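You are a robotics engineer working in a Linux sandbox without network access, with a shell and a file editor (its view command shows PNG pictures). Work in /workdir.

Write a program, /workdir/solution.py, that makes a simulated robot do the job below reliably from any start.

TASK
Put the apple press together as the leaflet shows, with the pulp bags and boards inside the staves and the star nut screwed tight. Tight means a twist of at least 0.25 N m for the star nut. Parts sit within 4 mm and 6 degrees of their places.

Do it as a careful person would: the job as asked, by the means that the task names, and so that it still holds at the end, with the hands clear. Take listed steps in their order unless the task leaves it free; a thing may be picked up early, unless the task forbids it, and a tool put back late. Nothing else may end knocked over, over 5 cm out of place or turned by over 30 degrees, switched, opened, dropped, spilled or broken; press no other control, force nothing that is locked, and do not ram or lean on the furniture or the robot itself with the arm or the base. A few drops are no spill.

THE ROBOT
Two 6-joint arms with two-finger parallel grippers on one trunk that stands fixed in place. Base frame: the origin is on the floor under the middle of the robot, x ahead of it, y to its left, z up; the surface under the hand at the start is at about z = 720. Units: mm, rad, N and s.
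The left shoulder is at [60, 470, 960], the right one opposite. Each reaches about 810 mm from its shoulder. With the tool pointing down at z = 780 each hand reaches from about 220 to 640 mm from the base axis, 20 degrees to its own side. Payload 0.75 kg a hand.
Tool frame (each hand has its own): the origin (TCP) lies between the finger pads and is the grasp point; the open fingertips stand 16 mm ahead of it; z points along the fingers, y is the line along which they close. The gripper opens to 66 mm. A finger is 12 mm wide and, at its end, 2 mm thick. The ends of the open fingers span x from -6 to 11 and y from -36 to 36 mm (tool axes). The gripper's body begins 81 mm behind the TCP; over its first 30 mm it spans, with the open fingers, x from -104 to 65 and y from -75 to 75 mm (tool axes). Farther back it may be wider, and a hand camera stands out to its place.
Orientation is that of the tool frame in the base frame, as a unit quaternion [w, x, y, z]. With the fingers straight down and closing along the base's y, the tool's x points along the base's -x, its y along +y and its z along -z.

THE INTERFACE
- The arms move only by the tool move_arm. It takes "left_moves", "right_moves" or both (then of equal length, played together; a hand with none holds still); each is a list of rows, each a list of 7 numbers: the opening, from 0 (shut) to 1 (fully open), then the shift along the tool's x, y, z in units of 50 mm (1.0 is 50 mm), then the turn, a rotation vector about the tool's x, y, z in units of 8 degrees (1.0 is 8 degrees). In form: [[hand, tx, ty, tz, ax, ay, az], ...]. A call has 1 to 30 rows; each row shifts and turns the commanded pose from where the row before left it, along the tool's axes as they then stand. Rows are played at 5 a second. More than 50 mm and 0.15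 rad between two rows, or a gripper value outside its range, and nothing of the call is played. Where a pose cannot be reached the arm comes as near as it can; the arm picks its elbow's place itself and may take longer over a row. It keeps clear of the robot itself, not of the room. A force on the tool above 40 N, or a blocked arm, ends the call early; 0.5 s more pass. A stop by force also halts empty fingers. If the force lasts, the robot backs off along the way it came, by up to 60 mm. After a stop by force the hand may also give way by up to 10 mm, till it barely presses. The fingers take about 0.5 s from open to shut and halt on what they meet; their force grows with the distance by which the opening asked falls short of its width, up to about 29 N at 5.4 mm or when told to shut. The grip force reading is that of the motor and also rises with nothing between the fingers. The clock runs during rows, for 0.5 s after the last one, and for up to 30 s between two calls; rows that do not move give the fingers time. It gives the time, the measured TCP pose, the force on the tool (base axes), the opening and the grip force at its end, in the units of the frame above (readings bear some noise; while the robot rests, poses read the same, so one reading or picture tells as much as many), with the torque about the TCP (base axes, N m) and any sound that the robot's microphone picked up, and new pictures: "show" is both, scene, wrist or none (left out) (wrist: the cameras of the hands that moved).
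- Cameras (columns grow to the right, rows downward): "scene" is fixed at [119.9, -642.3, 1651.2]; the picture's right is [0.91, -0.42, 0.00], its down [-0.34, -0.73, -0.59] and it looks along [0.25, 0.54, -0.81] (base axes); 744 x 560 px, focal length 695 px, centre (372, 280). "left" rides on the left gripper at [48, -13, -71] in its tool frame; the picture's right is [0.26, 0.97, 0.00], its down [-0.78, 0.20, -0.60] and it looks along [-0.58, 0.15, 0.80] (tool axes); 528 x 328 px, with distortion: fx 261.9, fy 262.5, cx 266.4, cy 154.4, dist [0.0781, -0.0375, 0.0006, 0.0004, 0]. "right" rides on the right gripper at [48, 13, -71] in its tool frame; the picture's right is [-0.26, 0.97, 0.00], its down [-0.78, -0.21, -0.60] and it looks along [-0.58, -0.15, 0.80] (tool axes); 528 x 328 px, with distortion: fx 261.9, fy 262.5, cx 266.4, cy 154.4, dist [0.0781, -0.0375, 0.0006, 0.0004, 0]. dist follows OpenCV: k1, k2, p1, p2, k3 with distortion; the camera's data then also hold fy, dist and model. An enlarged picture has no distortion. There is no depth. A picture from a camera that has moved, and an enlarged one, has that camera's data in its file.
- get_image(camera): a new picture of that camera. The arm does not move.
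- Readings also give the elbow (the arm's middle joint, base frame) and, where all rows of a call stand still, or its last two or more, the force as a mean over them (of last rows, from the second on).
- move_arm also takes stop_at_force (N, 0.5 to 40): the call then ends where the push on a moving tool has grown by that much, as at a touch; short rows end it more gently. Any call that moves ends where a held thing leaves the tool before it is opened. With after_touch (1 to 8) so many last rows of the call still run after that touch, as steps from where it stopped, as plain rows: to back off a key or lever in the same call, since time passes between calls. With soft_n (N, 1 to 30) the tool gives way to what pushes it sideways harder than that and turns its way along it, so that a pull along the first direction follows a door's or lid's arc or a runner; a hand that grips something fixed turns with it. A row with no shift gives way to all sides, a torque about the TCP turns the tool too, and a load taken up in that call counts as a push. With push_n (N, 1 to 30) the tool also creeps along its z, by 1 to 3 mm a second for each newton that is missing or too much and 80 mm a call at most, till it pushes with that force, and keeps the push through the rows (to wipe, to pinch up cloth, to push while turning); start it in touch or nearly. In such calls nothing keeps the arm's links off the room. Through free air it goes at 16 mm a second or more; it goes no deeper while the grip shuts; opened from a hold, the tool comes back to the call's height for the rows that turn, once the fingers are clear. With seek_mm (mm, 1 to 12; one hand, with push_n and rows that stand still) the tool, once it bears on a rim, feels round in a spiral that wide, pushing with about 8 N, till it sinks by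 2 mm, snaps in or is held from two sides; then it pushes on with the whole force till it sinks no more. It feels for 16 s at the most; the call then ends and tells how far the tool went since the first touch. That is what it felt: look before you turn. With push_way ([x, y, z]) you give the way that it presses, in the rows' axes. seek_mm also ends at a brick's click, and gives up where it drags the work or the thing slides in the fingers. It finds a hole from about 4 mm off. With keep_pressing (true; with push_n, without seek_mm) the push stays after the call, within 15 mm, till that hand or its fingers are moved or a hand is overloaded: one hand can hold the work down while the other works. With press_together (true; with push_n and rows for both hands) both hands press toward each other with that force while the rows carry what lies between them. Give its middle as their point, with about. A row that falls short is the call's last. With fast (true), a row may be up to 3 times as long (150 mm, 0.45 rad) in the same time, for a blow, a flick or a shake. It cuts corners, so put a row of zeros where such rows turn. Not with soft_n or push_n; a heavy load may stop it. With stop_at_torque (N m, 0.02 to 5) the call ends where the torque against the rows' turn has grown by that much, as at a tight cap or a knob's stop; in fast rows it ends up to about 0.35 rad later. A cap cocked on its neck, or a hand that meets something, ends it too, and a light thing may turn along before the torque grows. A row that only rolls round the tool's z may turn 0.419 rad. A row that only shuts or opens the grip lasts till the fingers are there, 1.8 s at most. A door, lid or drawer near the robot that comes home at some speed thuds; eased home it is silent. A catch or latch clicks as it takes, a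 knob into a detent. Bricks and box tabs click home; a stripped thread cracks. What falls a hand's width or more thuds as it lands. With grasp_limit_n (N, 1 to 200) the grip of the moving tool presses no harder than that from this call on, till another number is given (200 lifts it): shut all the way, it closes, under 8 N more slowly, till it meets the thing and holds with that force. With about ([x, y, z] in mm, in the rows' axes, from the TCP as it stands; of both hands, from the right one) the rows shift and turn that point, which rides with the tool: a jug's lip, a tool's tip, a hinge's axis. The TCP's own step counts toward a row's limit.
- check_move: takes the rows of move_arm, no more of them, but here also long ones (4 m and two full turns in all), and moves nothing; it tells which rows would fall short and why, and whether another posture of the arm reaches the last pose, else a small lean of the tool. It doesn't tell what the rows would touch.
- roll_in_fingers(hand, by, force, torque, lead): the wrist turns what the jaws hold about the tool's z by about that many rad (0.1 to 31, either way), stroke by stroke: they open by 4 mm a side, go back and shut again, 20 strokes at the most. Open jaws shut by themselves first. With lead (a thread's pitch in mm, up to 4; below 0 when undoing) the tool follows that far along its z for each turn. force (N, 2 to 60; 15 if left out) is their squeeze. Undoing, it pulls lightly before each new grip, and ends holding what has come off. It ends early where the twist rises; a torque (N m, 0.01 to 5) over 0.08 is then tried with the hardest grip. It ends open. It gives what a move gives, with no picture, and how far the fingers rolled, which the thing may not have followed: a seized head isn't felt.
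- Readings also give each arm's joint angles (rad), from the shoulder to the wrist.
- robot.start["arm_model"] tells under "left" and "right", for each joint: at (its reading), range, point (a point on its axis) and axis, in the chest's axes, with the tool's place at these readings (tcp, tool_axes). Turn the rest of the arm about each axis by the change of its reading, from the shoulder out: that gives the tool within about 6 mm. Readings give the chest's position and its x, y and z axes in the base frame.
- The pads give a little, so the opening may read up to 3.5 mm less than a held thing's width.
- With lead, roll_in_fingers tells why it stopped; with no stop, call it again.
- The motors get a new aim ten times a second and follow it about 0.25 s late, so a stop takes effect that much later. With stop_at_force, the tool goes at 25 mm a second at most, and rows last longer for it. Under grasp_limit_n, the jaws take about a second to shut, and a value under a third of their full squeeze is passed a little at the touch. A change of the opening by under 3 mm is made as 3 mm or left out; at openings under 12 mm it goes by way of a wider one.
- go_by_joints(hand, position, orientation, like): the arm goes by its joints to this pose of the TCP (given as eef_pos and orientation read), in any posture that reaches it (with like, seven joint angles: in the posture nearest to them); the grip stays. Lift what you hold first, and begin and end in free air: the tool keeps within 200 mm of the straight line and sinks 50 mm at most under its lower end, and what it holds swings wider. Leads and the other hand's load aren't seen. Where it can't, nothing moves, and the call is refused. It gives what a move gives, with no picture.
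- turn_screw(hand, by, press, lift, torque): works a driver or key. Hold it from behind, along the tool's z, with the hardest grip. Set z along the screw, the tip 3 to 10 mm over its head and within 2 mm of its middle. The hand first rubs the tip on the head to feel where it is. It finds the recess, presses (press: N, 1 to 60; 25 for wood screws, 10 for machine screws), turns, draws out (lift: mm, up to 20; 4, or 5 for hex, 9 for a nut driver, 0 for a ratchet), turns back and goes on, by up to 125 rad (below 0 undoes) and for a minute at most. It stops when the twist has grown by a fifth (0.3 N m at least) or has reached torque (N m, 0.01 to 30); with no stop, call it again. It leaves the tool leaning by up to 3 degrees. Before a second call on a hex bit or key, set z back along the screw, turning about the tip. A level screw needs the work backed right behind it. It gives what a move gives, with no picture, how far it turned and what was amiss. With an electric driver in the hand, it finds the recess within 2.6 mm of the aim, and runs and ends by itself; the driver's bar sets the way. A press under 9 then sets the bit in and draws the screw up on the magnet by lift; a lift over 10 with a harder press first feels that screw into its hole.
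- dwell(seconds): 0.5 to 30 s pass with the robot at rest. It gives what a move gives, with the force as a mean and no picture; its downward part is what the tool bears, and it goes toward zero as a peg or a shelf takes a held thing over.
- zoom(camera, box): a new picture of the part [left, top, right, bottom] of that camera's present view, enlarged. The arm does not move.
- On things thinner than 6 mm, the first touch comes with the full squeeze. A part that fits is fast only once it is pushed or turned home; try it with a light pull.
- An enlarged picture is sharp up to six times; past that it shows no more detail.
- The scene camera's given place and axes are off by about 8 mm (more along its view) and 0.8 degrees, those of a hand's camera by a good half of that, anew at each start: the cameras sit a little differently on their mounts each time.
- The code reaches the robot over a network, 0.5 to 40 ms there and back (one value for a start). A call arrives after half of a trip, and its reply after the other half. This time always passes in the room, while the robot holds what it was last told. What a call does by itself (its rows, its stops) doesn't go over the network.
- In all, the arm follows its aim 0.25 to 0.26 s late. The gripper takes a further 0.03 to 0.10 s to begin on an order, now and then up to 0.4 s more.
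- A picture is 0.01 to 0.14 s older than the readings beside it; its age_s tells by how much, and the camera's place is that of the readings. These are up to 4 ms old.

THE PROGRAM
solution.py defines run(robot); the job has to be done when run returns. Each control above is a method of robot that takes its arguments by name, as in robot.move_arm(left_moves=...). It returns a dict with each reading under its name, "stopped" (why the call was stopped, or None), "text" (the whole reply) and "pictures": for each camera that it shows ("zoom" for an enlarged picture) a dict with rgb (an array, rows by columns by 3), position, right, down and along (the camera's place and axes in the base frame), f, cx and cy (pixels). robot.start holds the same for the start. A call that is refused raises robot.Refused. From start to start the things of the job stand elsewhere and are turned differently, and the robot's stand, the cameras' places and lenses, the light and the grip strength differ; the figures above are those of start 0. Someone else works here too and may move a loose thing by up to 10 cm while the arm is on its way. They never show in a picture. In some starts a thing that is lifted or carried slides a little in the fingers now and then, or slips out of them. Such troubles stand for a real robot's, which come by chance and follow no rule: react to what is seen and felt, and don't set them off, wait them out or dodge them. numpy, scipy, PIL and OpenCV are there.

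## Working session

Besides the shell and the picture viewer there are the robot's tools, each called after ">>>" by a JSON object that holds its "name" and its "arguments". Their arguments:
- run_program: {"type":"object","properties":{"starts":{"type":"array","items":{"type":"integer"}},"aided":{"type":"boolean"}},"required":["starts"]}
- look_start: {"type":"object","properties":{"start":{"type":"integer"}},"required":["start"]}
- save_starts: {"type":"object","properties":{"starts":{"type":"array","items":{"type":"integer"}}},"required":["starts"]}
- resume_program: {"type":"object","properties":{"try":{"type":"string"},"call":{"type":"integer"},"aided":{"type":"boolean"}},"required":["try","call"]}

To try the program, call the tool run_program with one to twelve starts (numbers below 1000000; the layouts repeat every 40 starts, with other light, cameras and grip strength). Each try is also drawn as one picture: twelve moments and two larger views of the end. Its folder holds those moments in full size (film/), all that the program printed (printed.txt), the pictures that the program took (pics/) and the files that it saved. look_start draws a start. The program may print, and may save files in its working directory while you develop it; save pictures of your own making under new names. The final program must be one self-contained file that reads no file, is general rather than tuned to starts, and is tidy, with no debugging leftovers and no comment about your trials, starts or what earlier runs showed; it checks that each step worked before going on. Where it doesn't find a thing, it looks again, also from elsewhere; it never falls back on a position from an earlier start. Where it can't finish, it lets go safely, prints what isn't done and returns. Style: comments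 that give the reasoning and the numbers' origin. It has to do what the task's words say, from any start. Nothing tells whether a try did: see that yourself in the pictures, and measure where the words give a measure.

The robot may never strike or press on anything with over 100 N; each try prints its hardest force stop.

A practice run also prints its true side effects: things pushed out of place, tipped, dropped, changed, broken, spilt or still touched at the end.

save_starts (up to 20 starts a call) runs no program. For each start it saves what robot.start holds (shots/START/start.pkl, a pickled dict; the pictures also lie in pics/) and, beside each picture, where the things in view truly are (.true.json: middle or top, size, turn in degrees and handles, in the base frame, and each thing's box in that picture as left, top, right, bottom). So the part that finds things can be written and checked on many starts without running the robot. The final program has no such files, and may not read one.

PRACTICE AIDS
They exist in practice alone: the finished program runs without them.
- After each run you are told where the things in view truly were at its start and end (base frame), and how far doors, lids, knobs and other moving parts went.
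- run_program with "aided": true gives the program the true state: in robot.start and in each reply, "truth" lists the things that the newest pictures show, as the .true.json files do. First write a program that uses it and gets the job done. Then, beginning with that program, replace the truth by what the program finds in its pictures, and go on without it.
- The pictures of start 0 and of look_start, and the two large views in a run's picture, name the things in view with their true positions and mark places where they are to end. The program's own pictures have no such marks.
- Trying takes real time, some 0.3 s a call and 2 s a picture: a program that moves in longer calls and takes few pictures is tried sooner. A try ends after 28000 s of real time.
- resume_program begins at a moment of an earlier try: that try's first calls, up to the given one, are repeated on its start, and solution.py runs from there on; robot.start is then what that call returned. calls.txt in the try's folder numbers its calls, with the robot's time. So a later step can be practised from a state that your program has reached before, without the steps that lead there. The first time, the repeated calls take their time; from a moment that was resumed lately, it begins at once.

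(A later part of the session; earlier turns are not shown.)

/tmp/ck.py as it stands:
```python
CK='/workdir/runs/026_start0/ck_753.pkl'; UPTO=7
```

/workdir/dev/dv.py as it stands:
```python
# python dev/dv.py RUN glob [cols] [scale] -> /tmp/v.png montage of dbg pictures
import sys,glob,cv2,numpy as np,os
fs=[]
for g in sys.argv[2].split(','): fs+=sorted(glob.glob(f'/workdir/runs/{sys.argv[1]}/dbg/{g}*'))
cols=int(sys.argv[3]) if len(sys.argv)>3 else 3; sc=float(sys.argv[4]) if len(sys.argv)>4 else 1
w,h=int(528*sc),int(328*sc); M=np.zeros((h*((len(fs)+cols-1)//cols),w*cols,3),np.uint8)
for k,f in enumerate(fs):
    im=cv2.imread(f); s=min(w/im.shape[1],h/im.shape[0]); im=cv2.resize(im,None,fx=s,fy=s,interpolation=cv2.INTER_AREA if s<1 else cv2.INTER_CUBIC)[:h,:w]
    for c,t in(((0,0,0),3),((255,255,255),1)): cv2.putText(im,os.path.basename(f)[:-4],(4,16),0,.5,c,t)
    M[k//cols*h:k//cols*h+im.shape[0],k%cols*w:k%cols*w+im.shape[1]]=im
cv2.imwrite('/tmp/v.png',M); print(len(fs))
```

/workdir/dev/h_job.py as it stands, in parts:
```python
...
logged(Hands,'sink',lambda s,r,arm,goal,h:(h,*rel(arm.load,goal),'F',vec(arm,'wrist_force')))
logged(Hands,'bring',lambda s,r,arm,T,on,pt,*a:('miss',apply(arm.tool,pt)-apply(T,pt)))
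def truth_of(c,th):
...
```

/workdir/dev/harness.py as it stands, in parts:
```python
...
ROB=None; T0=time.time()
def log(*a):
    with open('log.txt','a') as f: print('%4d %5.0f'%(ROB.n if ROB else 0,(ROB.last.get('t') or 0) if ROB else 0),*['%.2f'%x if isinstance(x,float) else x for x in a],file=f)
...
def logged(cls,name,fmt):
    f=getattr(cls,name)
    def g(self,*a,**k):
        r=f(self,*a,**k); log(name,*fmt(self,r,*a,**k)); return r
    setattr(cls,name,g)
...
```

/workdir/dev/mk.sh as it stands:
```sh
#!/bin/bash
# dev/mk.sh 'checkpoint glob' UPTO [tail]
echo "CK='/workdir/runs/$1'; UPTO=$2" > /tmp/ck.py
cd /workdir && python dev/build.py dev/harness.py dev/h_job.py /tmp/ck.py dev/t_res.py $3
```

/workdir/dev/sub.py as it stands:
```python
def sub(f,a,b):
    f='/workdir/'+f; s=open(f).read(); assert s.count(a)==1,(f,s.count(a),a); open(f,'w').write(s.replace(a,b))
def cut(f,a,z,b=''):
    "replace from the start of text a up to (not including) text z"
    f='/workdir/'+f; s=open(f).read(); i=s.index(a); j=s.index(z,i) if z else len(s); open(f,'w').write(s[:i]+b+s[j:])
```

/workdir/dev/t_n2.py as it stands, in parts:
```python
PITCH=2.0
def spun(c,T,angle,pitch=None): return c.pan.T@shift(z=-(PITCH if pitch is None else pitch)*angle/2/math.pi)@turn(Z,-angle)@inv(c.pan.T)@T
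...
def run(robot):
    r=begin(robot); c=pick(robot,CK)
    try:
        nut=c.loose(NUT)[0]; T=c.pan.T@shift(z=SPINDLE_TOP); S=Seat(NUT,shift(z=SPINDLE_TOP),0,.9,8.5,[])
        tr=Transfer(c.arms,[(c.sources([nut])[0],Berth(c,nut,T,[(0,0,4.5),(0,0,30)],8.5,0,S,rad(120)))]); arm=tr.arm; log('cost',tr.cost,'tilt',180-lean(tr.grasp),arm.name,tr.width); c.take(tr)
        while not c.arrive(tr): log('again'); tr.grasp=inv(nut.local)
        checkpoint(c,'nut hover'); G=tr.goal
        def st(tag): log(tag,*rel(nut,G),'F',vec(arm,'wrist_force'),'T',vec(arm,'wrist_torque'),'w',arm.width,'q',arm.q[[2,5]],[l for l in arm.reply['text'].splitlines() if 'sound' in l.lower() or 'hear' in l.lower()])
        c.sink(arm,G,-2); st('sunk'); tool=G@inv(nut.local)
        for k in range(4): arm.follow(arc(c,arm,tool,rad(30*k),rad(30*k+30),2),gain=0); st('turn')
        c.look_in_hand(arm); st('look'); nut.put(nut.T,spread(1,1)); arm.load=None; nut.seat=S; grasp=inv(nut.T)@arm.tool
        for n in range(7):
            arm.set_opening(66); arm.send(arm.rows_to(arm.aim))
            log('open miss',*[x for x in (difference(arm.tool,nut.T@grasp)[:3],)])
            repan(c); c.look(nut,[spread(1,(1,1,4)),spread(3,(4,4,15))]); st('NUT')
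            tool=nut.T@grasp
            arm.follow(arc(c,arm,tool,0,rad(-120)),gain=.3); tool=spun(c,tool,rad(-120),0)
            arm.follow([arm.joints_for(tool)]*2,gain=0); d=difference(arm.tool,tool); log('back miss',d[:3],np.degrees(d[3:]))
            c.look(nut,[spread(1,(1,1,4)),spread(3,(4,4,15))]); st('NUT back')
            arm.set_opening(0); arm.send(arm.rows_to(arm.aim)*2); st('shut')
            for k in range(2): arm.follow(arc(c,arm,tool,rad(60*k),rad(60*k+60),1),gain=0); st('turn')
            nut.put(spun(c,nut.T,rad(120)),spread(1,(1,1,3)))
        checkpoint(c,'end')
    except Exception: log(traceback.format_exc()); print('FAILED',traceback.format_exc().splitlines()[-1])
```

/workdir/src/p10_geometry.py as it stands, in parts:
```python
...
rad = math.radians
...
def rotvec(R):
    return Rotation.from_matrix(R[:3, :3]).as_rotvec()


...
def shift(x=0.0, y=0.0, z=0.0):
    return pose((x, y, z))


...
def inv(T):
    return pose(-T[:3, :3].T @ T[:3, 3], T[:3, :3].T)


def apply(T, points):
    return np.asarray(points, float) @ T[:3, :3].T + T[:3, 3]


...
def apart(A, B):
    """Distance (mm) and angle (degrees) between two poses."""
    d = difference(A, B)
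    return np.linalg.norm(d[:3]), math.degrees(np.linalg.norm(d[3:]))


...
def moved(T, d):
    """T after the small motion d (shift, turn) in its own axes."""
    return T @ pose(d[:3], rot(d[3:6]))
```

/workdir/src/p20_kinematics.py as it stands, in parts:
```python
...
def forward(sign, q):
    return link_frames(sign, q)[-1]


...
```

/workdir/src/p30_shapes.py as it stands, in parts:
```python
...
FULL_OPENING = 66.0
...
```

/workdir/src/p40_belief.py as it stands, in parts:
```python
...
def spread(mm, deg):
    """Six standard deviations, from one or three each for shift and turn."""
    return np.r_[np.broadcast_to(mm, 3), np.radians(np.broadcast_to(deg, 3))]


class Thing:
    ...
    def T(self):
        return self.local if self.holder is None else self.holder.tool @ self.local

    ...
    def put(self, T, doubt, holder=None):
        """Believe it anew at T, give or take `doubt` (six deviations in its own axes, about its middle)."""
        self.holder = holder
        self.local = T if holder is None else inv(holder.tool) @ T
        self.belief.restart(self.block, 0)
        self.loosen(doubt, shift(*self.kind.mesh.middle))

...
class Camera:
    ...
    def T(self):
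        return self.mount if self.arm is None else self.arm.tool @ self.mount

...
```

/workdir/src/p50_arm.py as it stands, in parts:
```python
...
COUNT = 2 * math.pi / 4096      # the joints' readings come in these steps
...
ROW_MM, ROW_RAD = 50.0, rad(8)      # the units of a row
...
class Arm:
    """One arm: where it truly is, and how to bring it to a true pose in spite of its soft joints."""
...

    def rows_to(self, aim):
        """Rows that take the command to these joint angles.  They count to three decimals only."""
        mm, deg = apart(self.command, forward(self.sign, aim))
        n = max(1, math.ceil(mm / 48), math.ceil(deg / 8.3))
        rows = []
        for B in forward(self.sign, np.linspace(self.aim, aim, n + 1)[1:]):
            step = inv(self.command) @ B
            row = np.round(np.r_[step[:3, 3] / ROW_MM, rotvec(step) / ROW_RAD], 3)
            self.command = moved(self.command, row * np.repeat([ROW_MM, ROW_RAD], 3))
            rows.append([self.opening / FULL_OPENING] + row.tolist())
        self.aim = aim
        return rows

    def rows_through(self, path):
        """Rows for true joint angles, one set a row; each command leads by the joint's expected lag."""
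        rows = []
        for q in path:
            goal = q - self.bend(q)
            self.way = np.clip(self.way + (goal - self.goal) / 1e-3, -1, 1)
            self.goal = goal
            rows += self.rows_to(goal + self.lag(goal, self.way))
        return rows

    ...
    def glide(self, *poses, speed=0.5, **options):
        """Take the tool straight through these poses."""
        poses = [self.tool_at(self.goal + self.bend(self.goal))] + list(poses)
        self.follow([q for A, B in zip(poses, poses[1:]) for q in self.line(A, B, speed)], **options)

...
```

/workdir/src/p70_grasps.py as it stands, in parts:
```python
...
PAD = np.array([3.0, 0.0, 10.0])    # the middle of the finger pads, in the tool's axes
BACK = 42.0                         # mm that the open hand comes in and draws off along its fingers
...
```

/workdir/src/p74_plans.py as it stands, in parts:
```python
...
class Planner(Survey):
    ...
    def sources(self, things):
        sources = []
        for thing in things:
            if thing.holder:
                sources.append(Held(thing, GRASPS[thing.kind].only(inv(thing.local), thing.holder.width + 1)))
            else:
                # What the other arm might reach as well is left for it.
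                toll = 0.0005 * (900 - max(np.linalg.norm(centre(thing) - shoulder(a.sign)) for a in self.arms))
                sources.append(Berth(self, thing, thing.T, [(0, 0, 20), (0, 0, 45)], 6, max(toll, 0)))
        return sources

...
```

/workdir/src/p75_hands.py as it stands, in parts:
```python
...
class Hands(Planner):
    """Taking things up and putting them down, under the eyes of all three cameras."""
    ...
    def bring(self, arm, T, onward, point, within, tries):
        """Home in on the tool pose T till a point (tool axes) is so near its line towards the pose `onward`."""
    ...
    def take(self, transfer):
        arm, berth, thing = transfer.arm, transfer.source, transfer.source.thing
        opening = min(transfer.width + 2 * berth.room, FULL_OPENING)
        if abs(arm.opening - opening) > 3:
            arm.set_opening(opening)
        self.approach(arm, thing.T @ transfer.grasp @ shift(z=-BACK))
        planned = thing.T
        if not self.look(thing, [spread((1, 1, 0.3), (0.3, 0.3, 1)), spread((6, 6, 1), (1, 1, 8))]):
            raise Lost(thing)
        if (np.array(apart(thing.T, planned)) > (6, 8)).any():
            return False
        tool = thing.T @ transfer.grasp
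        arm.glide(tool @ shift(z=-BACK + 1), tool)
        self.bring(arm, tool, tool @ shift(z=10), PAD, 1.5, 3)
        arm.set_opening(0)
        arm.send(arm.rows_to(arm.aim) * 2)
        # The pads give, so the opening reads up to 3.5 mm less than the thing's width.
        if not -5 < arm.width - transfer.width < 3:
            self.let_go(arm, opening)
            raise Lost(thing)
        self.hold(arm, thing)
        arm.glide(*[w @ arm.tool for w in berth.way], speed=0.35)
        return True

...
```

>>> {"name": "resume_program", "arguments": {"try": "026_start0", "call": 753}}

```text
start 0: the program ran to its end; ended at 1014 s after 25 calls; force stops 0; side effects: none; picture: runs/031_start0/film.png
truly, at the start (base frame, mm): apple press pan middle [442.0, -40.0, 810.0], turned -90.0 degrees; oak stave middle [329.0, 339.0, 789.0], turned -88.0 degrees; oak stave middle [330.0, 295.0, 789.0], turned -88.0 degrees; oak stave middle [332.0, 251.0, 789.0], turned -88.0 degrees; oak stave middle [334.0, 207.0, 789.0], turned -88.0 degrees; oak stave middle [335.0, 163.0, 789.0], turned -88.0 degrees; oak stave middle [337.0, 119.0, 789.0], turned -88.0 degrees; oak stave middle [391.0, 341.0, 789.0], turned -88.0 degrees; oak stave middle [392.0, 297.0, 789.0], turned -88.0 degrees; oak stave middle [394.0, 253.0, 789.0], turned -88.0 degrees; oak stave middle [396.0, 209.0, 789.0], turned -88.0 degrees; oak stave middle [397.0, 165.0, 789.0], turned -88.0 degrees; oak stave middle [399.0, 121.0, 789.0], turned -88.0 degrees; basket hoop middle [513.0, 311.0, 751.0], turned 115.0 degrees; pulp bag middle [328.0, -243.0, 771.0], turned -90.0 degrees; half-round pressing board middle [521.0, -243.0, 737.0], turned -90.0 degrees
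truly, at the end (base frame, mm): apple press pan middle [442.0, -40.0, 810.0], turned -90.0 degrees; oak stave middle [542.0, 59.0, 725.0], turned 64.0 degrees; oak stave middle [401.0, -10.0, 810.0], turned 60.0 degrees; oak stave middle [400.0, -99.0, 777.0], turned 59.0 degrees; oak stave middle [453.0, 21.0, 810.0], turned 180.0 degrees; oak stave middle [505.0, -70.0, 810.0], turned -120.0 degrees; oak stave middle [513.0, -40.0, 810.0], turned -90.0 degrees; oak stave middle [505.0, -10.0, 810.0], turned -61.0 degrees; oak stave middle [422.0, 13.0, 810.0], turned -150.0 degrees; oak stave middle [424.0, -90.0, 810.0], turned -30.0 degrees; oak stave middle [392.0, -40.0, 810.0], turned 90.0 degrees; oak stave middle [453.0, -101.0, 810.0], turned -179.0 degrees; oak stave middle [483.0, -93.0, 810.0], turned -150.0 degrees; basket hoop middle [450.0, -39.0, 875.0], turned 87.0 degrees; pulp bag middle [425.0, -42.0, 792.0], turned 90.0 degrees; half-round pressing board middle [481.0, -41.0, 843.0], turned -90.0 degrees
FAILED <run_path>.Lost: <<run_path>.Thing object at 0x7fbbc744b850>
```

```bash
cd /workdir && grep snap runs/031_start0/log.txt | cut -c1-110; python dev/dv.py 031_start0 '07*snap' 3 0.8
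```

```text
 756   998 snap w 61.10 F [1.4 2.3 1.4] allow a turn about the tool's z of: [2.967, -2.967] chest position: [0
 757  1003 snap w 61.10 F [0.1 1.  2.3] allow a turn about the tool's z of: [0.873, -5.236] chest position: [0
 761  1005 snap w 61.10 F [-0.8 -0.1  3.1] allow a turn about the tool's z of: [0.698, -5.236] chest position:
 762  1006 snap w 61.10 F [0.3 0.1 1.3] allow a turn about the tool's z of: [0.698, -5.236] chest position: [0
 763  1008 snap w 61.10 F [0.5 0.5 1.4] allow a turn about the tool's z of: [0.698, -5.236] chest position: [0
 764  1010 snap w 61.10 F [-0.8 -1.1  2.6] allow a turn about the tool's z of: [0.698, -5.236] chest position:
 765  1011 snap w 0.00 F [0.9 1.4 2.1] allow a turn about the tool's z of: [0.698, -5.236] chest position: [0.
 766  1012 snap w 0.00 F [0.4 1.4 1.5] allow a turn about the tool's z of: [0.698, -5.236] chest position: [0.
 767  1013 snap w 60.60 F [-0.8  0.5  2.6] allow a turn about the tool's z of: [0.698, -5.236] chest position:
 768  1014 snap w 60.60 F [ 2.5 -0.1 -4.1] allow a turn about the tool's z of: [0.873, -5.236] chest position:
10
```

View /tmp/v.png

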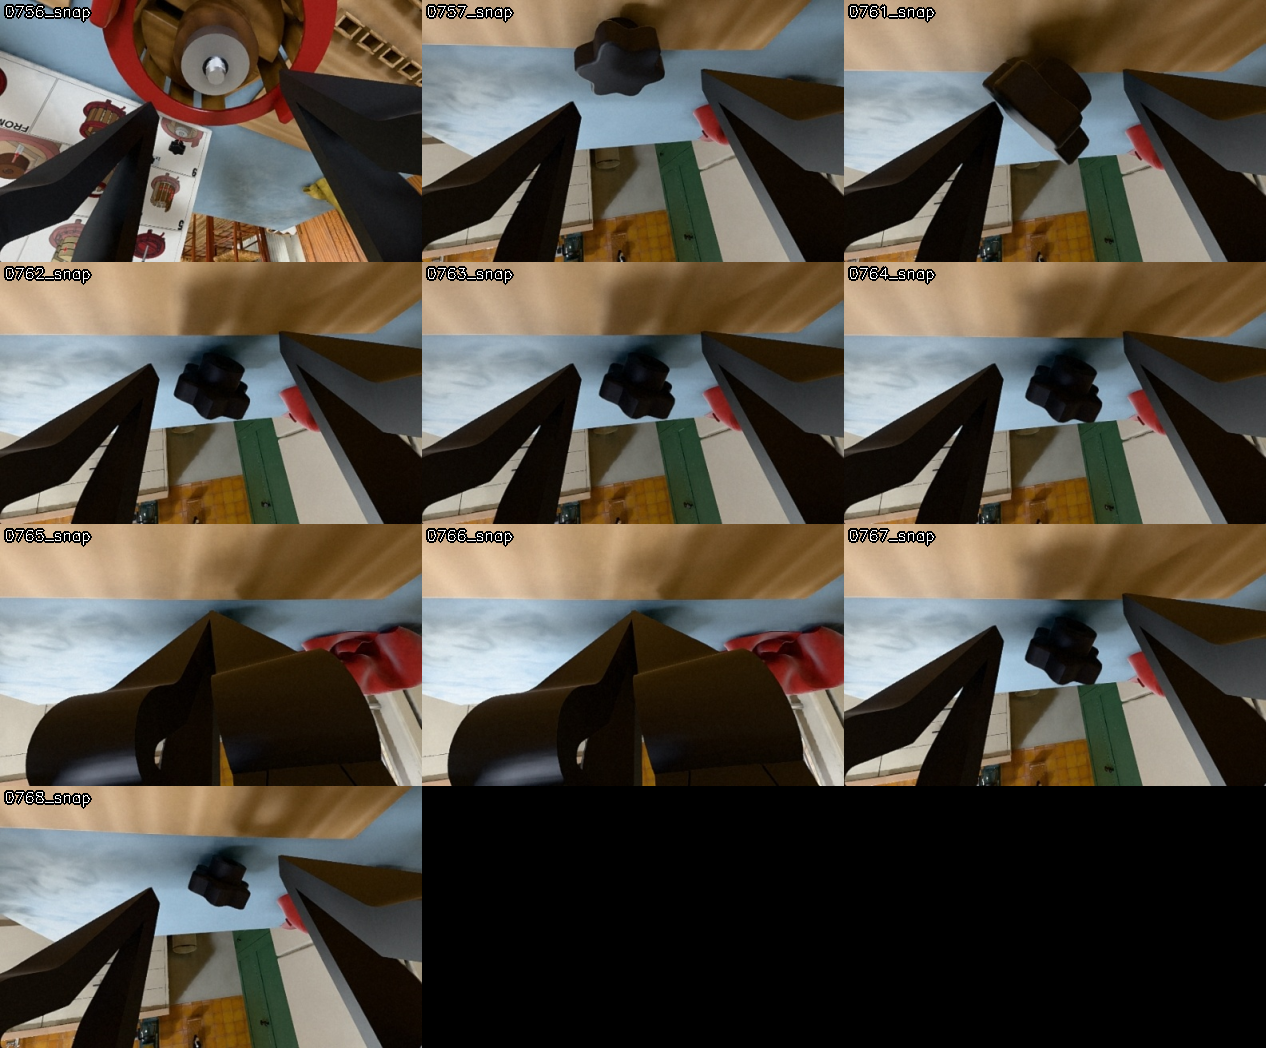

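```bash
cd /workdir && cat > /tmp/e.py <<'E'
exec(open('/workdir/dev/sub.py').read())
sub('src/p75_hands.py','''        arm.glide(tool @ shift(z=-BACK + 1), tool)
        self.bring(arm, tool, tool @ shift(z=10), PAD, 1.5, 3)
''','''        # The hand is put in line while its fingertips are still short of the thing, and once more round it.
        for short, within in ((26, 1.5), (0, 2.0)):
            arm.glide(tool @ shift(z=-short), speed=0.35)
            self.bring(arm, tool @ shift(z=-short), tool @ shift(z=10), PAD, within, 3)
''')
sub('src/p74_plans.py','[(0, 0, 20), (0, 0, 45)], 6, max(toll, 0))','[(0, 0, 20), (0, 0, 45)], 8.5, max(toll, 0))')
sub('dev/h_job.py','''logged(Hands,'bring',lambda s,r,arm,T,on,pt,*a:('miss',apply(arm.tool,pt)-apply(T,pt)))''','''_br=Hands.bring
def _logbr(s,arm,T,on,pt,*a):
    m=lambda:T[:3,:3].T@(apply(arm.tool,pt)-apply(T,pt)); b=m(); n=ROB.n; _br(s,arm,T,on,pt,*a); log('bring (tool axes)',b,'->',m(),ROB.n-n)
Hands.bring=_logbr''')
E
python /tmp/e.py; dev/mk.sh '026_start0/ck_753.pkl' 7 "dev/t_n2.py"
```

```text
2386 lines
```

>>> {"name": "resume_program", "arguments": {"try": "026_start0", "call": 753}}

```text
start 0: the program ran to its end; ended at 1068 s after 58 calls; force stops 0; side effects: none; picture: runs/032_start0/film.png
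truly, at the start (base frame, mm): apple press pan middle [442.0, -40.0, 810.0], turned -90.0 degrees; oak stave middle [329.0, 339.0, 789.0], turned -88.0 degrees; oak stave middle [330.0, 295.0, 789.0], turned -88.0 degrees; oak stave middle [332.0, 251.0, 789.0], turned -88.0 degrees; oak stave middle [334.0, 207.0, 789.0], turned -88.0 degrees; oak stave middle [335.0, 163.0, 789.0], turned -88.0 degrees; oak stave middle [337.0, 119.0, 789.0], turned -88.0 degrees; oak stave middle [391.0, 341.0, 789.0], turned -88.0 degrees; oak stave middle [392.0, 297.0, 789.0], turned -88.0 degrees; oak stave middle [394.0, 253.0, 789.0], turned -88.0 degrees; oak stave middle [396.0, 209.0, 789.0], turned -88.0 degrees; oak stave middle [397.0, 165.0, 789.0], turned -88.0 degrees; oak stave middle [399.0, 121.0, 789.0], turned -88.0 degrees; basket hoop middle [513.0, 311.0, 751.0], turned 115.0 degrees; pulp bag middle [328.0, -243.0, 771.0], turned -90.0 degrees; half-round pressing board middle [521.0, -243.0, 737.0], turned -90.0 degrees
truly, at the end (base frame, mm): apple press pan middle [442.0, -40.0, 810.0], turned -90.0 degrees; oak stave middle [542.0, 59.0, 725.0], turned 64.0 degrees; oak stave middle [401.0, -10.0, 810.0], turned 60.0 degrees; oak stave middle [400.0, -99.0, 777.0], turned 60.0 degrees; oak stave middle [505.0, -70.0, 810.0], turned -120.0 degrees; oak stave middle [513.0, -40.0, 810.0], turned -90.0 degrees; oak stave middle [505.0, -10.0, 810.0], turned -61.0 degrees; oak stave middle [422.0, 13.0, 810.0], turned -150.0 degrees; oak stave middle [424.0, -91.0, 810.0], turned -30.0 degrees; oak stave middle [392.0, -40.0, 810.0], turned 90.0 degrees; oak stave middle [453.0, -101.0, 810.0], turned -179.0 degrees; oak stave middle [483.0,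 -93.0, 810.0], turned -149.0 degrees; basket hoop middle [450.0, -39.0, 875.0], turned 87.0 degrees; pulp bag middle [425.0, -42.0, 792.0], turned 90.0 degrees; half-round pressing board middle [481.0, -41.0, 843.0], turned -90.0 degrees; pulp bag middle [483.0, -41.0, 792.0], turned -94.0 degrees
FAILED Refused: row 1 steps farther than a row can; nothing moved
```

```bash
cd /workdir && grep -v ' fit ' runs/032_start0/log.txt | cut -c1-190
```

```text
 753   994 readings differ
 755   996 cost 0.47 tilt 32.00 right 49
 764  1009 bring (tool axes) [-2.23  7.9  -1.13] -> [-1.23  4.58 -1.33] 3
 766  1012 bring (tool axes) [-0.8   2.48 -0.1 ] -> [-0.21  1.63  0.18] 1
 769  1017 take True width 48.90 of 49.00
 782  1038 bring (tool axes) [-9.05 -6.21 -5.66] -> [-0.86  0.04  1.7 ] 5
 782  1038 arrive True off [ 0.86 -1.39  3.5 ] [-0.13  0.02 -0.09] grasp off 0.9 mm 0.4 deg
 782  1038 CHECKPOINT nut hover
 783  1039 sink -2 off [ 1.5  -1.65  0.19] [-0.26  0.09 -0.07] F [2.  0.5 2.9]
 783  1039 sunk off [ 1.5  -1.65  0.19] [-0.26  0.09 -0.07] F [2.  0.5 2.9] T [-0.2   0.09  0.07] w 48.90 q [ 1.24 -1.08] []
 784  1041 turn off [-1.36 -0.42  0.32] [ -0.09   0.11 -30.02] F [5.  2.8 1.4] T [-0.26  0.34  0.09] w 48.90 q [ 1.41 -0.38] []
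 785  1043 turn off [-0.3   0.34 -0.66] [ -0.18  -0.1  -59.56] F [-1.9 -4.5  1.6] T [ 0.25 -0.11  0.08] w 48.90 q [1.41 0.53] []
 786  1045 turn off [-0.83  0.29 -0.12] [ -0.46   0.04 -89.68] F [-2.3 -4.4  1.5] T [0.17 0.23 0.13] w 49.10 q [1.2  1.18] []
 787  1047 turn off [-1.74  0.75 -0.21] [  -0.42    0.3  -120.01] F [-4.9 -6.8  0.3] T [ 0.24 -0.09  0.1 ] w 48.90 q [0.74 1.56] []
 790     0 look off [-0.07 -0.21 -1.04] [  -0.42    0.34 -119.77] F [-4.9 -6.8  0.3] T [ 0.24 -0.09  0.1 ] w 48.90 q [0.74 1.57] []
 792  1050 open miss [ 0.33 -0.08  0.2 ]
 793     0 PAN True [-0.11 -0.05 -0.  ] [ 0.    0.   -0.12] at [449.01 -39.45] -89.89
 796     0 NUT off [ 0.04 -0.31 -1.33] [  -0.37    0.45 -119.69] F [2.1 2.9 0.6] T [-0.07  0.09 -0.05] w 66.00 q [0.74 1.57] []
 798  1056 back miss [-1.75 -0.95 -1.3 ] [-0.33  0.5   0.05]
 800     0 NUT back off [ 0.01 -0.18 -2.53] [   0.3    -0.76 -119.6 ] F [-5.6 -4.7 -0.4] T [-0.08  0.09  0.02] w 66.00 q [ 1.25 -1.09] []
 802  1059 shut off [ 0.01 -0.18 -2.53] [   0.3    -0.76 -119.6 ] F [-1.1 -2.6  1.9] T [-0.29  0.14  0.03] w 48.90 q [ 1.25 -1.09] []
 803  1062 turn off [ 0.01 -0.18 -2.53] [   0.3    -0.76 -119.6 ] F [-6.  -7.7 -0.3] T [0.58 0.02 0.08] w 48.90 q [1.41 0.56] []
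 804  1064 turn off [ 0.01 -0.18 -2.53] [   0.3    -0.76 -119.6 ] F [-4.3 -8.1  0.7] T [ 0.49 -0.06  0.13] w 48.90 q [0.75 1.58] []
 806  1067 open miss [-4.2   1.12 -0.69]
 807     0 PAN True [ 0.01  0.01 -0.  ] [0. 0. 0.] at [449.02 -39.45] -89.89
 810     0 NUT off [ 0.11 -0.36 -2.37] [  0.84   0.2  119.73] F [2.5 3.3 1.2] T [-0.04  0.09 -0.06] w 66.00 q [0.75 1.58] []
 811     0 Traceback (most recent call last):
  File "solution.py", line 2379, in run
    arm.follow(arc(c,arm,tool,0,rad(-120)),gain=.3); tool=spun(c,tool,rad(-120),0)
    ~~~~~~~~~~^^^^^^^^^^^^^^^^^^^^^^^^^^^^^^^^^^^^^
  File "solution.py", line 1044, in follow
    self.send(self.rows_through(path), **options)
    ~~~~~~~~~^^^^^^^^^^^^^^^^^^^^^^^^^^^^^^^^^^^^
  File "solution.py", line 1035, in send
    self.take(self.robot.move_arm(**{self.name + "_moves": rows[k:k + 30]}, **options))
              ~~~~~~~~~~~~~~~~~~~^^^^^^^^^^^^^^^^^^^^^^^^^^^^^^^^^^^^^^^^^^^^^^^^^^^^^
  File "solution.py", line 2228, in g
    s.n+=1; r=f(**kw); s.last=r
              ~^^^^^^
    return self._answer()
           ~~~~~~~~~~~~^^
Refused: row 1 steps farther than a row can; nothing moved
```

```bash
cd /workdir && cat > /tmp/e.py <<'E'
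exec(open('/workdir/dev/sub.py').read())
cut('src/p50_arm.py','    def rows_to(self, aim):','    def rows_through','''    def rows_to(self, aim):
        """Rows that take the command to these joint angles."""
        T = forward(self.sign, aim)
        mm, deg = apart(self.command, T)
        if mm > 48 or deg > 8.3:
            return self.rows_to((self.aim + aim) / 2) + self.rows_to(aim)
        step = inv(self.command) @ T
        self.aim, self.command = aim, T
        return [[self.opening / FULL_OPENING, *(step[:3, 3] / ROW_MM).tolist(), *(rotvec(step) / ROW_RAD).tolist()]]

''') if False else None
sub('src/p50_arm.py','''        n = max(1, math.ceil(mm / 48), math.ceil(deg / 8.3))
        rows = []
        for B in forward(self.sign, np.linspace(self.aim, aim, n + 1)[1:]):
            step = inv(self.command) @ B
            row = np.round(np.r_[step[:3, 3] / ROW_MM, rotvec(step) / ROW_RAD], 3)
            self.command = moved(self.command, row * np.repeat([ROW_MM, ROW_RAD], 3))
            rows.append([self.opening / FULL_OPENING] + row.tolist())
        self.aim = aim
        return rows
''','''        if mm > 48 or deg > 8.3:
            return self.rows_to((self.aim + aim) / 2) + self.rows_to(aim)
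        step = inv(self.command) @ forward(self.sign, aim)
        row = np.round(np.r_[step[:3, 3] / ROW_MM, rotvec(step) / ROW_RAD], 3)
        self.aim, self.command = aim, moved(self.command, row * np.repeat([ROW_MM, ROW_RAD], 3))
        return [[self.opening / FULL_OPENING] + row.tolist()]
''')
sub('dev/t_n2.py',"nut.put(spun(c,nut.T,rad(120)),spread(1,(1,1,3)))","nut.put(spun(c,nut.T,0)@shift(z=-PITCH/3),spread(1,(1,1,3)))")
sub('dev/t_n2.py',"PITCH=2.0","""PITCH=3.0
_fo=Arm.follow
def _logfo(s,path,**k):
    _fo(s,path,**k); log('    follow',s.name[0],len(path),'miss',((s.goal-s.reading)/COUNT).round().astype(int),'lead',((s.aim-s.reading)/COUNT).round().astype(int),'way',s.way.round(1),'q',s.q)
Arm.follow=_logfo""")
E
python /tmp/e.py; dev/mk.sh '026_start0/ck_753.pkl' 7 "dev/t_n2.py"
```

```text
2387 lines
```

>>> {"name": "resume_program", "arguments": {"try": "026_start0", "call": 753}}

```text
start 0: the program ran to its end; ended at 1165 s after 135 calls; force stops 0; side effects: press nut is still touched; picture: runs/033_start0/film.png
truly, at the start (base frame, mm): apple press pan middle [442.0, -40.0, 810.0], turned -90.0 degrees; oak stave middle [329.0, 339.0, 789.0], turned -88.0 degrees; oak stave middle [330.0, 295.0, 789.0], turned -88.0 degrees; oak stave middle [332.0, 251.0, 789.0], turned -88.0 degrees; oak stave middle [334.0, 207.0, 789.0], turned -88.0 degrees; oak stave middle [335.0, 163.0, 789.0], turned -88.0 degrees; oak stave middle [337.0, 119.0, 789.0], turned -88.0 degrees; oak stave middle [391.0, 341.0, 789.0], turned -88.0 degrees; oak stave middle [392.0, 297.0, 789.0], turned -88.0 degrees; oak stave middle [394.0, 253.0, 789.0], turned -88.0 degrees; oak stave middle [396.0, 209.0, 789.0], turned -88.0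 degrees; oak stave middle [397.0, 165.0, 789.0], turned -88.0 degrees; oak stave middle [399.0, 121.0, 789.0], turned -88.0 degrees; basket hoop middle [513.0, 311.0, 751.0], turned 115.0 degrees; pulp bag middle [328.0, -243.0, 771.0], turned -90.0 degrees; half-round pressing board middle [521.0, -243.0, 737.0], turned -90.0 degrees
truly, at the end (base frame, mm): apple press pan middle [442.0, -40.0, 810.0], turned -90.0 degrees; oak stave middle [542.0, 59.0, 725.0], turned 64.0 degrees; oak stave middle [401.0, -10.0, 810.0], turned 60.0 degrees; oak stave middle [400.0, -99.0, 777.0], turned 54.0 degrees; oak stave middle [505.0, -70.0, 810.0], turned -120.0 degrees; oak stave middle [513.0, -40.0, 810.0], turned -90.0 degrees; oak stave middle [505.0, -10.0, 810.0], turned -60.0 degrees; oak stave middle [422.0, 13.0, 810.0], turned -150.0 degrees; oak stave middle [424.0, -91.0, 810.0], turned -30.0 degrees; oak stave middle [392.0, -40.0, 810.0], turned 90.0 degrees; oak stave middle [453.0, -101.0, 810.0], turned -179.0 degrees; oak stave middle [483.0, -93.0, 810.0], turned -149.0 degrees; basket hoop middle [450.0, -39.0, 875.0], turned 87.0 degrees; pulp bag middle [425.0, -42.0, 792.0], turned 90.0 degrees; half-round pressing board middle [481.0, -41.0, 843.0], turned -90.0 degrees; pulp bag middle [483.0, -40.0, 792.0], turned -94.0 degrees
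```

```bash
cd /workdir && d=$(ls -d runs/* | tail -1); echo $d; grep -v ' fit ' $d/log.txt | cut -c1-170 | head -36;  grep -v ' fit \|follow' $d/log.txt | cut -c1-160 | tail -n +14
```

```text
runs/033_start0
 753   994 readings differ
 755   996 cost 0.47 tilt 32.00 right 49
 757  1003     follow r 22 miss [  0 -11  22   1 -14   0] lead [-3 -2 -2 -1 -1 -1] way [-1.  1.  1. -1. -1.  1.] q [ 0.44  0.45  2.03 -0.78  0.85  2.2 ]
 761  1004     follow r 3 miss [ 0 -8 19  0 -9  1] lead [-3 -3 -1 -2  0  0] way [-1.   1.   0.9 -1.  -1.   1. ] q [ 0.42  0.49  2.03 -0.82  0.81  2.21]
 762  1006     follow r 6 miss [ 1 -3 17 -5 -6  7] lead [-2 -2  0 -7 -1  6] way [-1.  1. -1. -1. -1.  1.] q [ 0.42  0.48  2.03 -0.81  0.81  2.2 ]
 763  1008     follow r 6 miss [ 0 -1 13  1 -6  0] lead [-2 -2  0 -4 -4  3] way [-1.  1. -1. -1. -1.  1.] q [ 0.42  0.48  2.04 -0.82  0.81  2.21]
 764  1009     follow r 6 miss [ 0 -1  6  3  0 -3] lead [-2 -3 -4 -2 -1 -1] way [-1.  1. -1. -1. -1.  1.] q [ 0.42  0.48  2.05 -0.82  0.8   2.22]
 764  1009 bring (tool axes) [-2.    7.7  -0.24] -> [-1.09  3.95 -0.63] 3
 765  1011     follow r 4 miss [-1 -1  3  6  0 -6] lead [-3 -3 -4  3 -1 -5] way [-1.  1. -1. -1. -1.  1.] q [ 0.39  0.54  2.05 -0.89  0.74  2.27]
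 766  1012     follow r 6 miss [-1 -2  5 -3 -2  1] lead [-4 -4  0 -3 -3 -1] way [-1.  1. -1. -1. -1.  1.] q [ 0.39  0.54  2.05 -0.87  0.75  2.26]
 766  1012 bring (tool axes) [-0.71  2.46 -0.41] -> [ 0.41  1.73 -0.35] 1
 769  1017     follow r 8 miss [ 2 -9  1 -1 -6  1] lead [ -1 -21  -2   1   3  -3] way [-1. -1. -1.  1.  1. -1.] q [ 0.38  0.43  2.05 -0.79  0.84  2.12]
 769  1017 take True width 48.90 of 49.00
 770  1020     follow l 10 miss [ 1 -4 11 -3 -3  3] lead [  3 -22   1   0  -5   3] way [ 1. -1.  1. -1. -1.  1.] q [ 0.65  0.23  1.64  0.91  0.74 -0.15]
 772  1027     follow r 33 miss [ 1  2 -7  2  0 -2] lead [  1  -5 -12   9   2  -6] way [ 1.  1. -1.  1.  1. -1.] q [ 0.69  0.55  1.2   0.48  1.08 -1.05]
 775  1029     follow r 5 miss [ 1 -1 18 -3  2  7] lead [ 2 -7 -1  4 -5  2] way [ 1.  1.  1.  1. -1. -1.] q [ 0.69  0.58  1.21  0.5   1.01 -1.09]
 778  1031     follow r 6 miss [ 0 -2 16  1  0 -5] lead [ 1 -8  0  7 -6 -7] way [ 1.  1.  1.  1. -1. -1.] q [ 0.69  0.58  1.21  0.5   1.01 -1.08]
 779  1032     follow r 6 miss [ 0 -2 12  0  1  2] lead [ 1 -9  0  7 -5 -2] way [ 1.  1.  1.  1. -1. -1.] q [ 0.69  0.58  1.22  0.5   1.01 -1.09]
 780  1034     follow r 6 miss [ 1 -2  8 -3  1  1] lead [ 3 -9  0  4 -4 -2] way [ 1.  1.  1.  1. -1. -1.] q [ 0.69  0.58  1.22  0.5   1.01 -1.09]
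 781  1036     follow r 6 miss [ 0 -2  2  0  6  1] lead [  2 -10  -2   5   1  -1] way [ 1.  1.  1.  1. -1. -1.] q [ 0.69  0.58  1.23  0.5   1.   -1.09]
 782  1038     follow r 6 miss [-3  0  6  4 -2 -5] lead [ 0 -9  3  9 -4 -6] way [ 1.  1.  1.  1. -1. -1.] q [ 0.7   0.58  1.23  0.49  1.02 -1.08]
 782  1038 bring (tool axes) [-8.68 -6.99 -5.66] -> [-3.36 -0.28 -1.58] 5
 782  1038 arrive True off [ 0.8  -1.89  7.61] [-0.2   0.27  0.04] grasp off 0.9 mm 0.5 deg
 782  1038 CHECKPOINT nut hover
 783  1039 sink -2 off [-1.33 -0.2  -1.04] [-0.12  0.22 -0.23] F [ 1.3 -2.2  8. ]
 783  1039 sunk off [-1.33 -0.2  -1.04] [-0.12  0.22 -0.23] F [ 1.3 -2.2  8. ] T [-0.31  0.09  0.05] w 49.10 q [ 1.25 -1.09] []
 784  1041     follow r 7 miss [ 1  1  2  0 -2  5] lead [  2 -21   2   2  -7   4] way [ 1. -1.  1. -1. -1.  1.] q [ 0.79  0.48  1.42  0.21  0.71 -0.4 ]
 784  1041 turn off [-0.75 -0.18 -0.07] [ -0.17   0.19 -29.66] F [ 3.8  3.5 -0.3] T [0.16 0.02 0.04] w 48.90 q [ 1.42 -0.4 ] []
 785  1043     follow r 7 miss [ 2  3  0 -1  1  5] lead [ 3 -5 -3 -1  3  4] way [ 1.  1. -1. -1.  1.  1.] q [ 0.91  0.49  1.4  -0.29  0.74  0.53]
 785  1043 turn off [-1.47 -0.24  0.74] [ -0.34   0.02 -59.78] F [-1.2 -2.3 -1.6] T [ 0.24 -0.17  0.08] w 48.90 q [1.4  0.53] []
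 786  1045     follow r 7 miss [ 0  2  0  2 -1  2] lead [ 1 -7 -3 -1  3  1] way [ 1.  1. -1. -1.  1.  1.] q [ 0.99  0.61  1.19 -0.53  1.07  1.18]
 786  1045 turn off [-0.79  0.4  -0.77] [ -0.15   0.19 -89.87] F [-1.2 -3.4 -0.2] T [0.24 0.2  0.1 ] w 48.90 q [1.19 1.18] []
 787  1047     follow r 7 miss [ 1  1  3  0 -3  5] lead [ 2 -9  0 -2  3  4] way [ 1.   1.  -1.  -0.3  1.   1. ] q [ 1.02  0.87  0.73 -0.55  1.54  1.55]
 787  1047 turn off [-0.85  0.33 -0.54] [   0.05    0.08 -119.87] F [-3.7 -7.4 -1.8] T [ 0.21 -0.34  0.15] w 48.90 q [0.73 1.55] []
 790     0 look off [-0.06 -0.33 -1.16] [  -0.39    0.27 -119.62] F [-3.7 -7.4 -1.8] T [ 0.21 -0.34  0.15] w 48.90 q [0.73 1.55] []
 792  1050 open miss [0.25 0.1  0.57]
 787  1047 turn off [-0.85  0.33 -0.54] [   0.05    0.08 -119.87] F [-3.7 -7.4 -1.8] T [ 0.21 -0.34  0.15] w 48.90 q [0.73 1.55] []
 790     0 look off [-0.06 -0.33 -1.16] [  -0.39    0.27 -119.62] F [-3.7 -7.4 -1.8] T [ 0.21 -0.34  0.15] w 48.90 q [0.73 1.55] []
 792  1050 open miss [0.25 0.1  0.57]
 793     0 PAN True [-0.08 -0.03 -0.  ] [ 0.    0.   -0.06] at [449.05 -39.44] -89.83
 796     0 NUT off [ 0.02 -0.47 -1.34] [  -0.45    0.26 -119.41] F [1.3 2.  1.8] T [-0.04  0.09 -0.06] w 66.00 q [0.73 1.55] []
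 798  1056 back miss [ 0.39 -0.25 -0.11] [ 0.13 -0.21  0.03]
 800     0 NUT back off [-0.46  0.01 -2.94] [   0.39   -0.56 -119.38] F [1.8 0.8 1.9] T [-0.11  0.09  0.06] w 66.00 q [ 1.25 -1.11] []
 802  1059 shut off [-0.46  0.01 -2.94] [   0.39   -0.56 -119.38] F [-0.5  0.   2.9] T [-0.3  -0.02  0.02] w 48.90 q [ 1.25 -1.11] []
 803  1061 turn off [-0.46  0.01 -2.94] [   0.39   -0.56 -119.38] F [-2.8 -4.8 -1.5] T [0.17 0.22 0.05] w 48.90 q [1.41 0.53] []
 804  1064 turn off [-0.46  0.01 -2.94] [   0.39   -0.56 -119.38] F [-4.5 -7.9 -0.3] T [0.44 0.04 0.17] w 48.90 q [0.74 1.55] []
 806  1066 open miss [-0.16  0.32  1.91]
 807     0 PAN True [-0.01 -0.01 -0.  ] [ 0.  0. -0.] at [449.04 -39.45] -89.83
 810     0 NUT off [-0.03 -0.63 -2.47] [  -0.66    0.45 -119.35] F [2.1 2.6 1.7] T [-0.06  0.11 -0.05] w 66.00 q [0.74 1.55] []
 812  1073 back miss [ 0.34 -0.62  0.85] [0.14 0.13 0.12]
 814     0 NUT back off [-0.54  0.06 -4.31] [   0.31   -0.57 -119.37] F [-0.9 -0.9  1.6] T [-0.11  0.05  0.09] w 66.00 q [ 1.25 -1.11] []
 816  1076 shut off [-0.54  0.06 -4.31] [   0.31   -0.57 -119.37] F [ 0.5 -0.4  8.6] T [-0.22  0.23  0.15] w 49.10 q [ 1.25 -1.11] []
 817  1078 turn off [-0.54  0.06 -4.31] [   0.31   -0.57 -119.37] F [-4.2 -5.6  0.1] T [ 0.48 -0.12  0.09] w 49.10 q [1.41 0.53] []
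 818  1081 turn off [-0.54  0.06 -4.31] [   0.31   -0.57 -119.37] F [ -7.4 -10.6   0.4] T [0.5  0.02 0.12] w 48.90 q [0.73 1.56] []
 820  1084 open miss [-1.1   1.23  3.63]
 821     0 PAN True [ 0.01  0.   -0.  ] [ 0.01  0.   -0.02] at [449.05 -39.47] -89.85
 824     0 NUT off [ 0.15 -0.64 -3.07] [  -0.44    0.43 -119.79] F [0.3 3.  0.2] T [-0.05  0.06 -0.09] w 66.00 q [0.73 1.56] []
 826  1090 back miss [-1.85  0.02 -2.14] [-0.39  0.29  0.09]
 828     0 NUT back off [ 0.05 -0.35 -4.79] [   0.23   -0.91 -119.76] F [-5.6 -4.   0.9] T [-0.09  0.02  0.04] w 66.00 q [ 1.26 -1.09] []
 830  1092 shut off [ 0.05 -0.35 -4.79] [   0.23   -0.91 -119.76] F [-4.6 -3.6  0. ] T [ 0.17 -0.17 -0.18] w 49.10 q [ 1.25 -1.09] []
 831  1095 turn off [ 0.05 -0.35 -4.79] [   0.23   -0.91 -119.76] F [-4.6 -6.2 -0.9] T [0.49 0.09 0.08] w 49.10 q [1.41 0.55] []
 832  1098 turn off [ 0.05 -0.35 -4.79] [   0.23   -0.91 -119.76] F [-5.  -9.7  0. ] T [ 0.54 -0.18  0.15] w 49.10 q [0.73 1.57] []
 834  1100 open miss [-0.49  0.72  0.97]
 835     0 PAN True [ 0.   -0.01 -0.  ] [0.01 0.01 0.01] at [449.07 -39.48] -89.84
 838     0 NUT off [ 0.18 -0.69 -3.8 ] [  -0.44    0.39 -121.06] F [2.2 3.  0.6] T [-0.04  0.08 -0.03] w 66.00 q [0.72 1.57] []
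 840  1107 back miss [-1.15  0.55  1.51] [-0.04 -0.03  0.44]
 842     0 NUT back off [ 0.11 -0.07 -5.64] [   0.47   -0.58 -121.18] F [-0.3 -0.4  1.8] T [-0.11  0.06  0.11] w 66.00 q [ 1.27 -1.08] []
 844  1109 shut off [ 0.11 -0.07 -5.64] [   0.47   -0.58 -121.18] F [ 0.4 -1.9  4.1] T [0.17 0.05 0.07] w 49.10 q [ 1.27 -1.09] []
 845  1112 turn off [ 0.11 -0.07 -5.64] [   0.47   -0.58 -121.18] F [-5.2 -6.8  0.8] T [ 0.26 -0.11  0.05] w 49.10 q [1.4  0.57] []
 846  1115 turn off [ 0.11 -0.07 -5.64] [   0.47   -0.58 -121.18] F [-5.8 -9.6 -0.4] T [ 0.09 -0.22  0.13] w 49.10 q [0.71 1.57] []
 848  1117 open miss [0.31 0.39 4.61]
 849     0 PAN True [-0.    0.01 -0.  ] [ 0.01  0.   -0.  ] at [449.07 -39.46] -89.85
 852     0 NUT off [ 0.24 -0.69 -4.34] [  -0.36    0.29 -121.07] F [1.4 3.7 1.4] T [-0.07  0.06 -0.05] w 66.00 q [0.71 1.57] []
 854  1124 back miss [-0.16  0.74  0.33] [ 0.23 -0.11  0.36]
 856     0 NUT back off [ 0.1  -0.13 -6.36] [   0.4    -0.68 -121.23] F [-0.1 -0.1  2.2] T [-0.11  0.09  0.11] w 66.00 q [ 1.27 -1.09] []
 858  1126 shut off [ 0.1  -0.13 -6.36] [   0.4    -0.68 -121.23] F [-5.6 -3.1  2. ] T [ 0.17 -0.35 -0.15] w 49.10 q [ 1.26 -1.08] []
 859  1129 turn off [ 0.1  -0.13 -6.36] [   0.4    -0.68 -121.23] F [-4.2 -5.3  0.7] T [0.18 0.14 0.05] w 49.10 q [1.41 0.57] []
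 860  1132 turn off [ 0.1  -0.13 -6.36] [   0.4    -0.68 -121.23] F [ -5.9 -11.1  -0.4] T [ 0.37 -0.32  0.16] w 49.10 q [0.7  1.57] []
 862  1134 open miss [-0.01 -0.1   2.67]
 863     0 PAN True [ 0.01  0.   -0.  ] [0.01 0.01 0.01] at [449.07 -39.46] -89.83
 866     0 NUT off [ 0.15 -0.65 -5.1 ] [  -0.46    0.35 -121.34] F [1.4 3.1 1.2] T [-0.14  0.09 -0.06] w 66.00 q [0.7  1.57] []
 868  1140 back miss [1.6  0.04 1.41] [ 0.27  0.02 -0.03]
 870     0 NUT back off [-0.39  0.24 -7.4 ] [   0.54   -0.51 -121.59] F [-0.2 -0.3  2. ] T [-0.1   0.14  0.09] w 66.00 q [ 1.27 -1.08] []
 872  1143 shut off [-0.39  0.24 -7.4 ] [   0.54   -0.51 -121.59] F [-1.8 -1.5  3.9] T [ 0.17  0.04 -0.03] w 49.10 q [ 1.27 -1.08] []
 873  1146 turn off [-0.39  0.24 -7.4 ] [   0.54   -0.51 -121.59] F [-4.1 -6.   2. ] T [0.02 0.12 0.07] w 49.10 q [1.41 0.57] []
 874  1148 turn off [-0.39  0.24 -7.4 ] [   0.54   -0.51 -121.59] F [ -7.  -12.1   2.1] T [ 0.13 -0.2   0.1 ] w 49.10 q [0.71 1.57] []
 876  1151 open miss [-0.01  0.13  3.87]
 877     0 PAN True [ 0.   -0.01 -0.  ] [ 0.01  0.   -0.04] at [449.07 -39.47] -89.87
 880     0 NUT off [ 0.17 -0.65 -5.73] [  -0.26    0.36 -121.03] F [2.5 2.8 0.3] T [-0.09  0.09 -0.03] w 66.00 q [0.71 1.57] []
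 882  1157 back miss [ 2.17 -1.28  0.72] [ 0.18 -0.06 -0.2 ]
 884     0 NUT back off [-0.1   0.04 -7.55] [   0.51   -0.79 -121.3 ] F [-2.3 -1.9  0.9] T [-0.02  0.12  0.1 ] w 66.00 q [ 1.27 -1.08] []
 886  1160 shut off [-0.1   0.04 -7.55] [   0.51   -0.79 -121.3 ] F [-2.9 -4.4  4.6] T [-0.04  0.08 -0.01] w 49.10 q [ 1.27 -1.08] []
 887  1163 turn off [-0.1   0.04 -7.55] [   0.51   -0.79 -121.3 ] F [-5.2 -6.7  1.2] T [0.3  0.   0.05] w 49.10 q [1.41 0.57] []
 888  1166 turn off [-0.1   0.04 -7.55] [   0.51   -0.79 -121.3 ] F [ -7.3 -11.2  -0.3] T [ 0.42 -0.44  0.12] w 49.10 q [0.71 1.58] []
 888  1166 CHECKPOINT end
```

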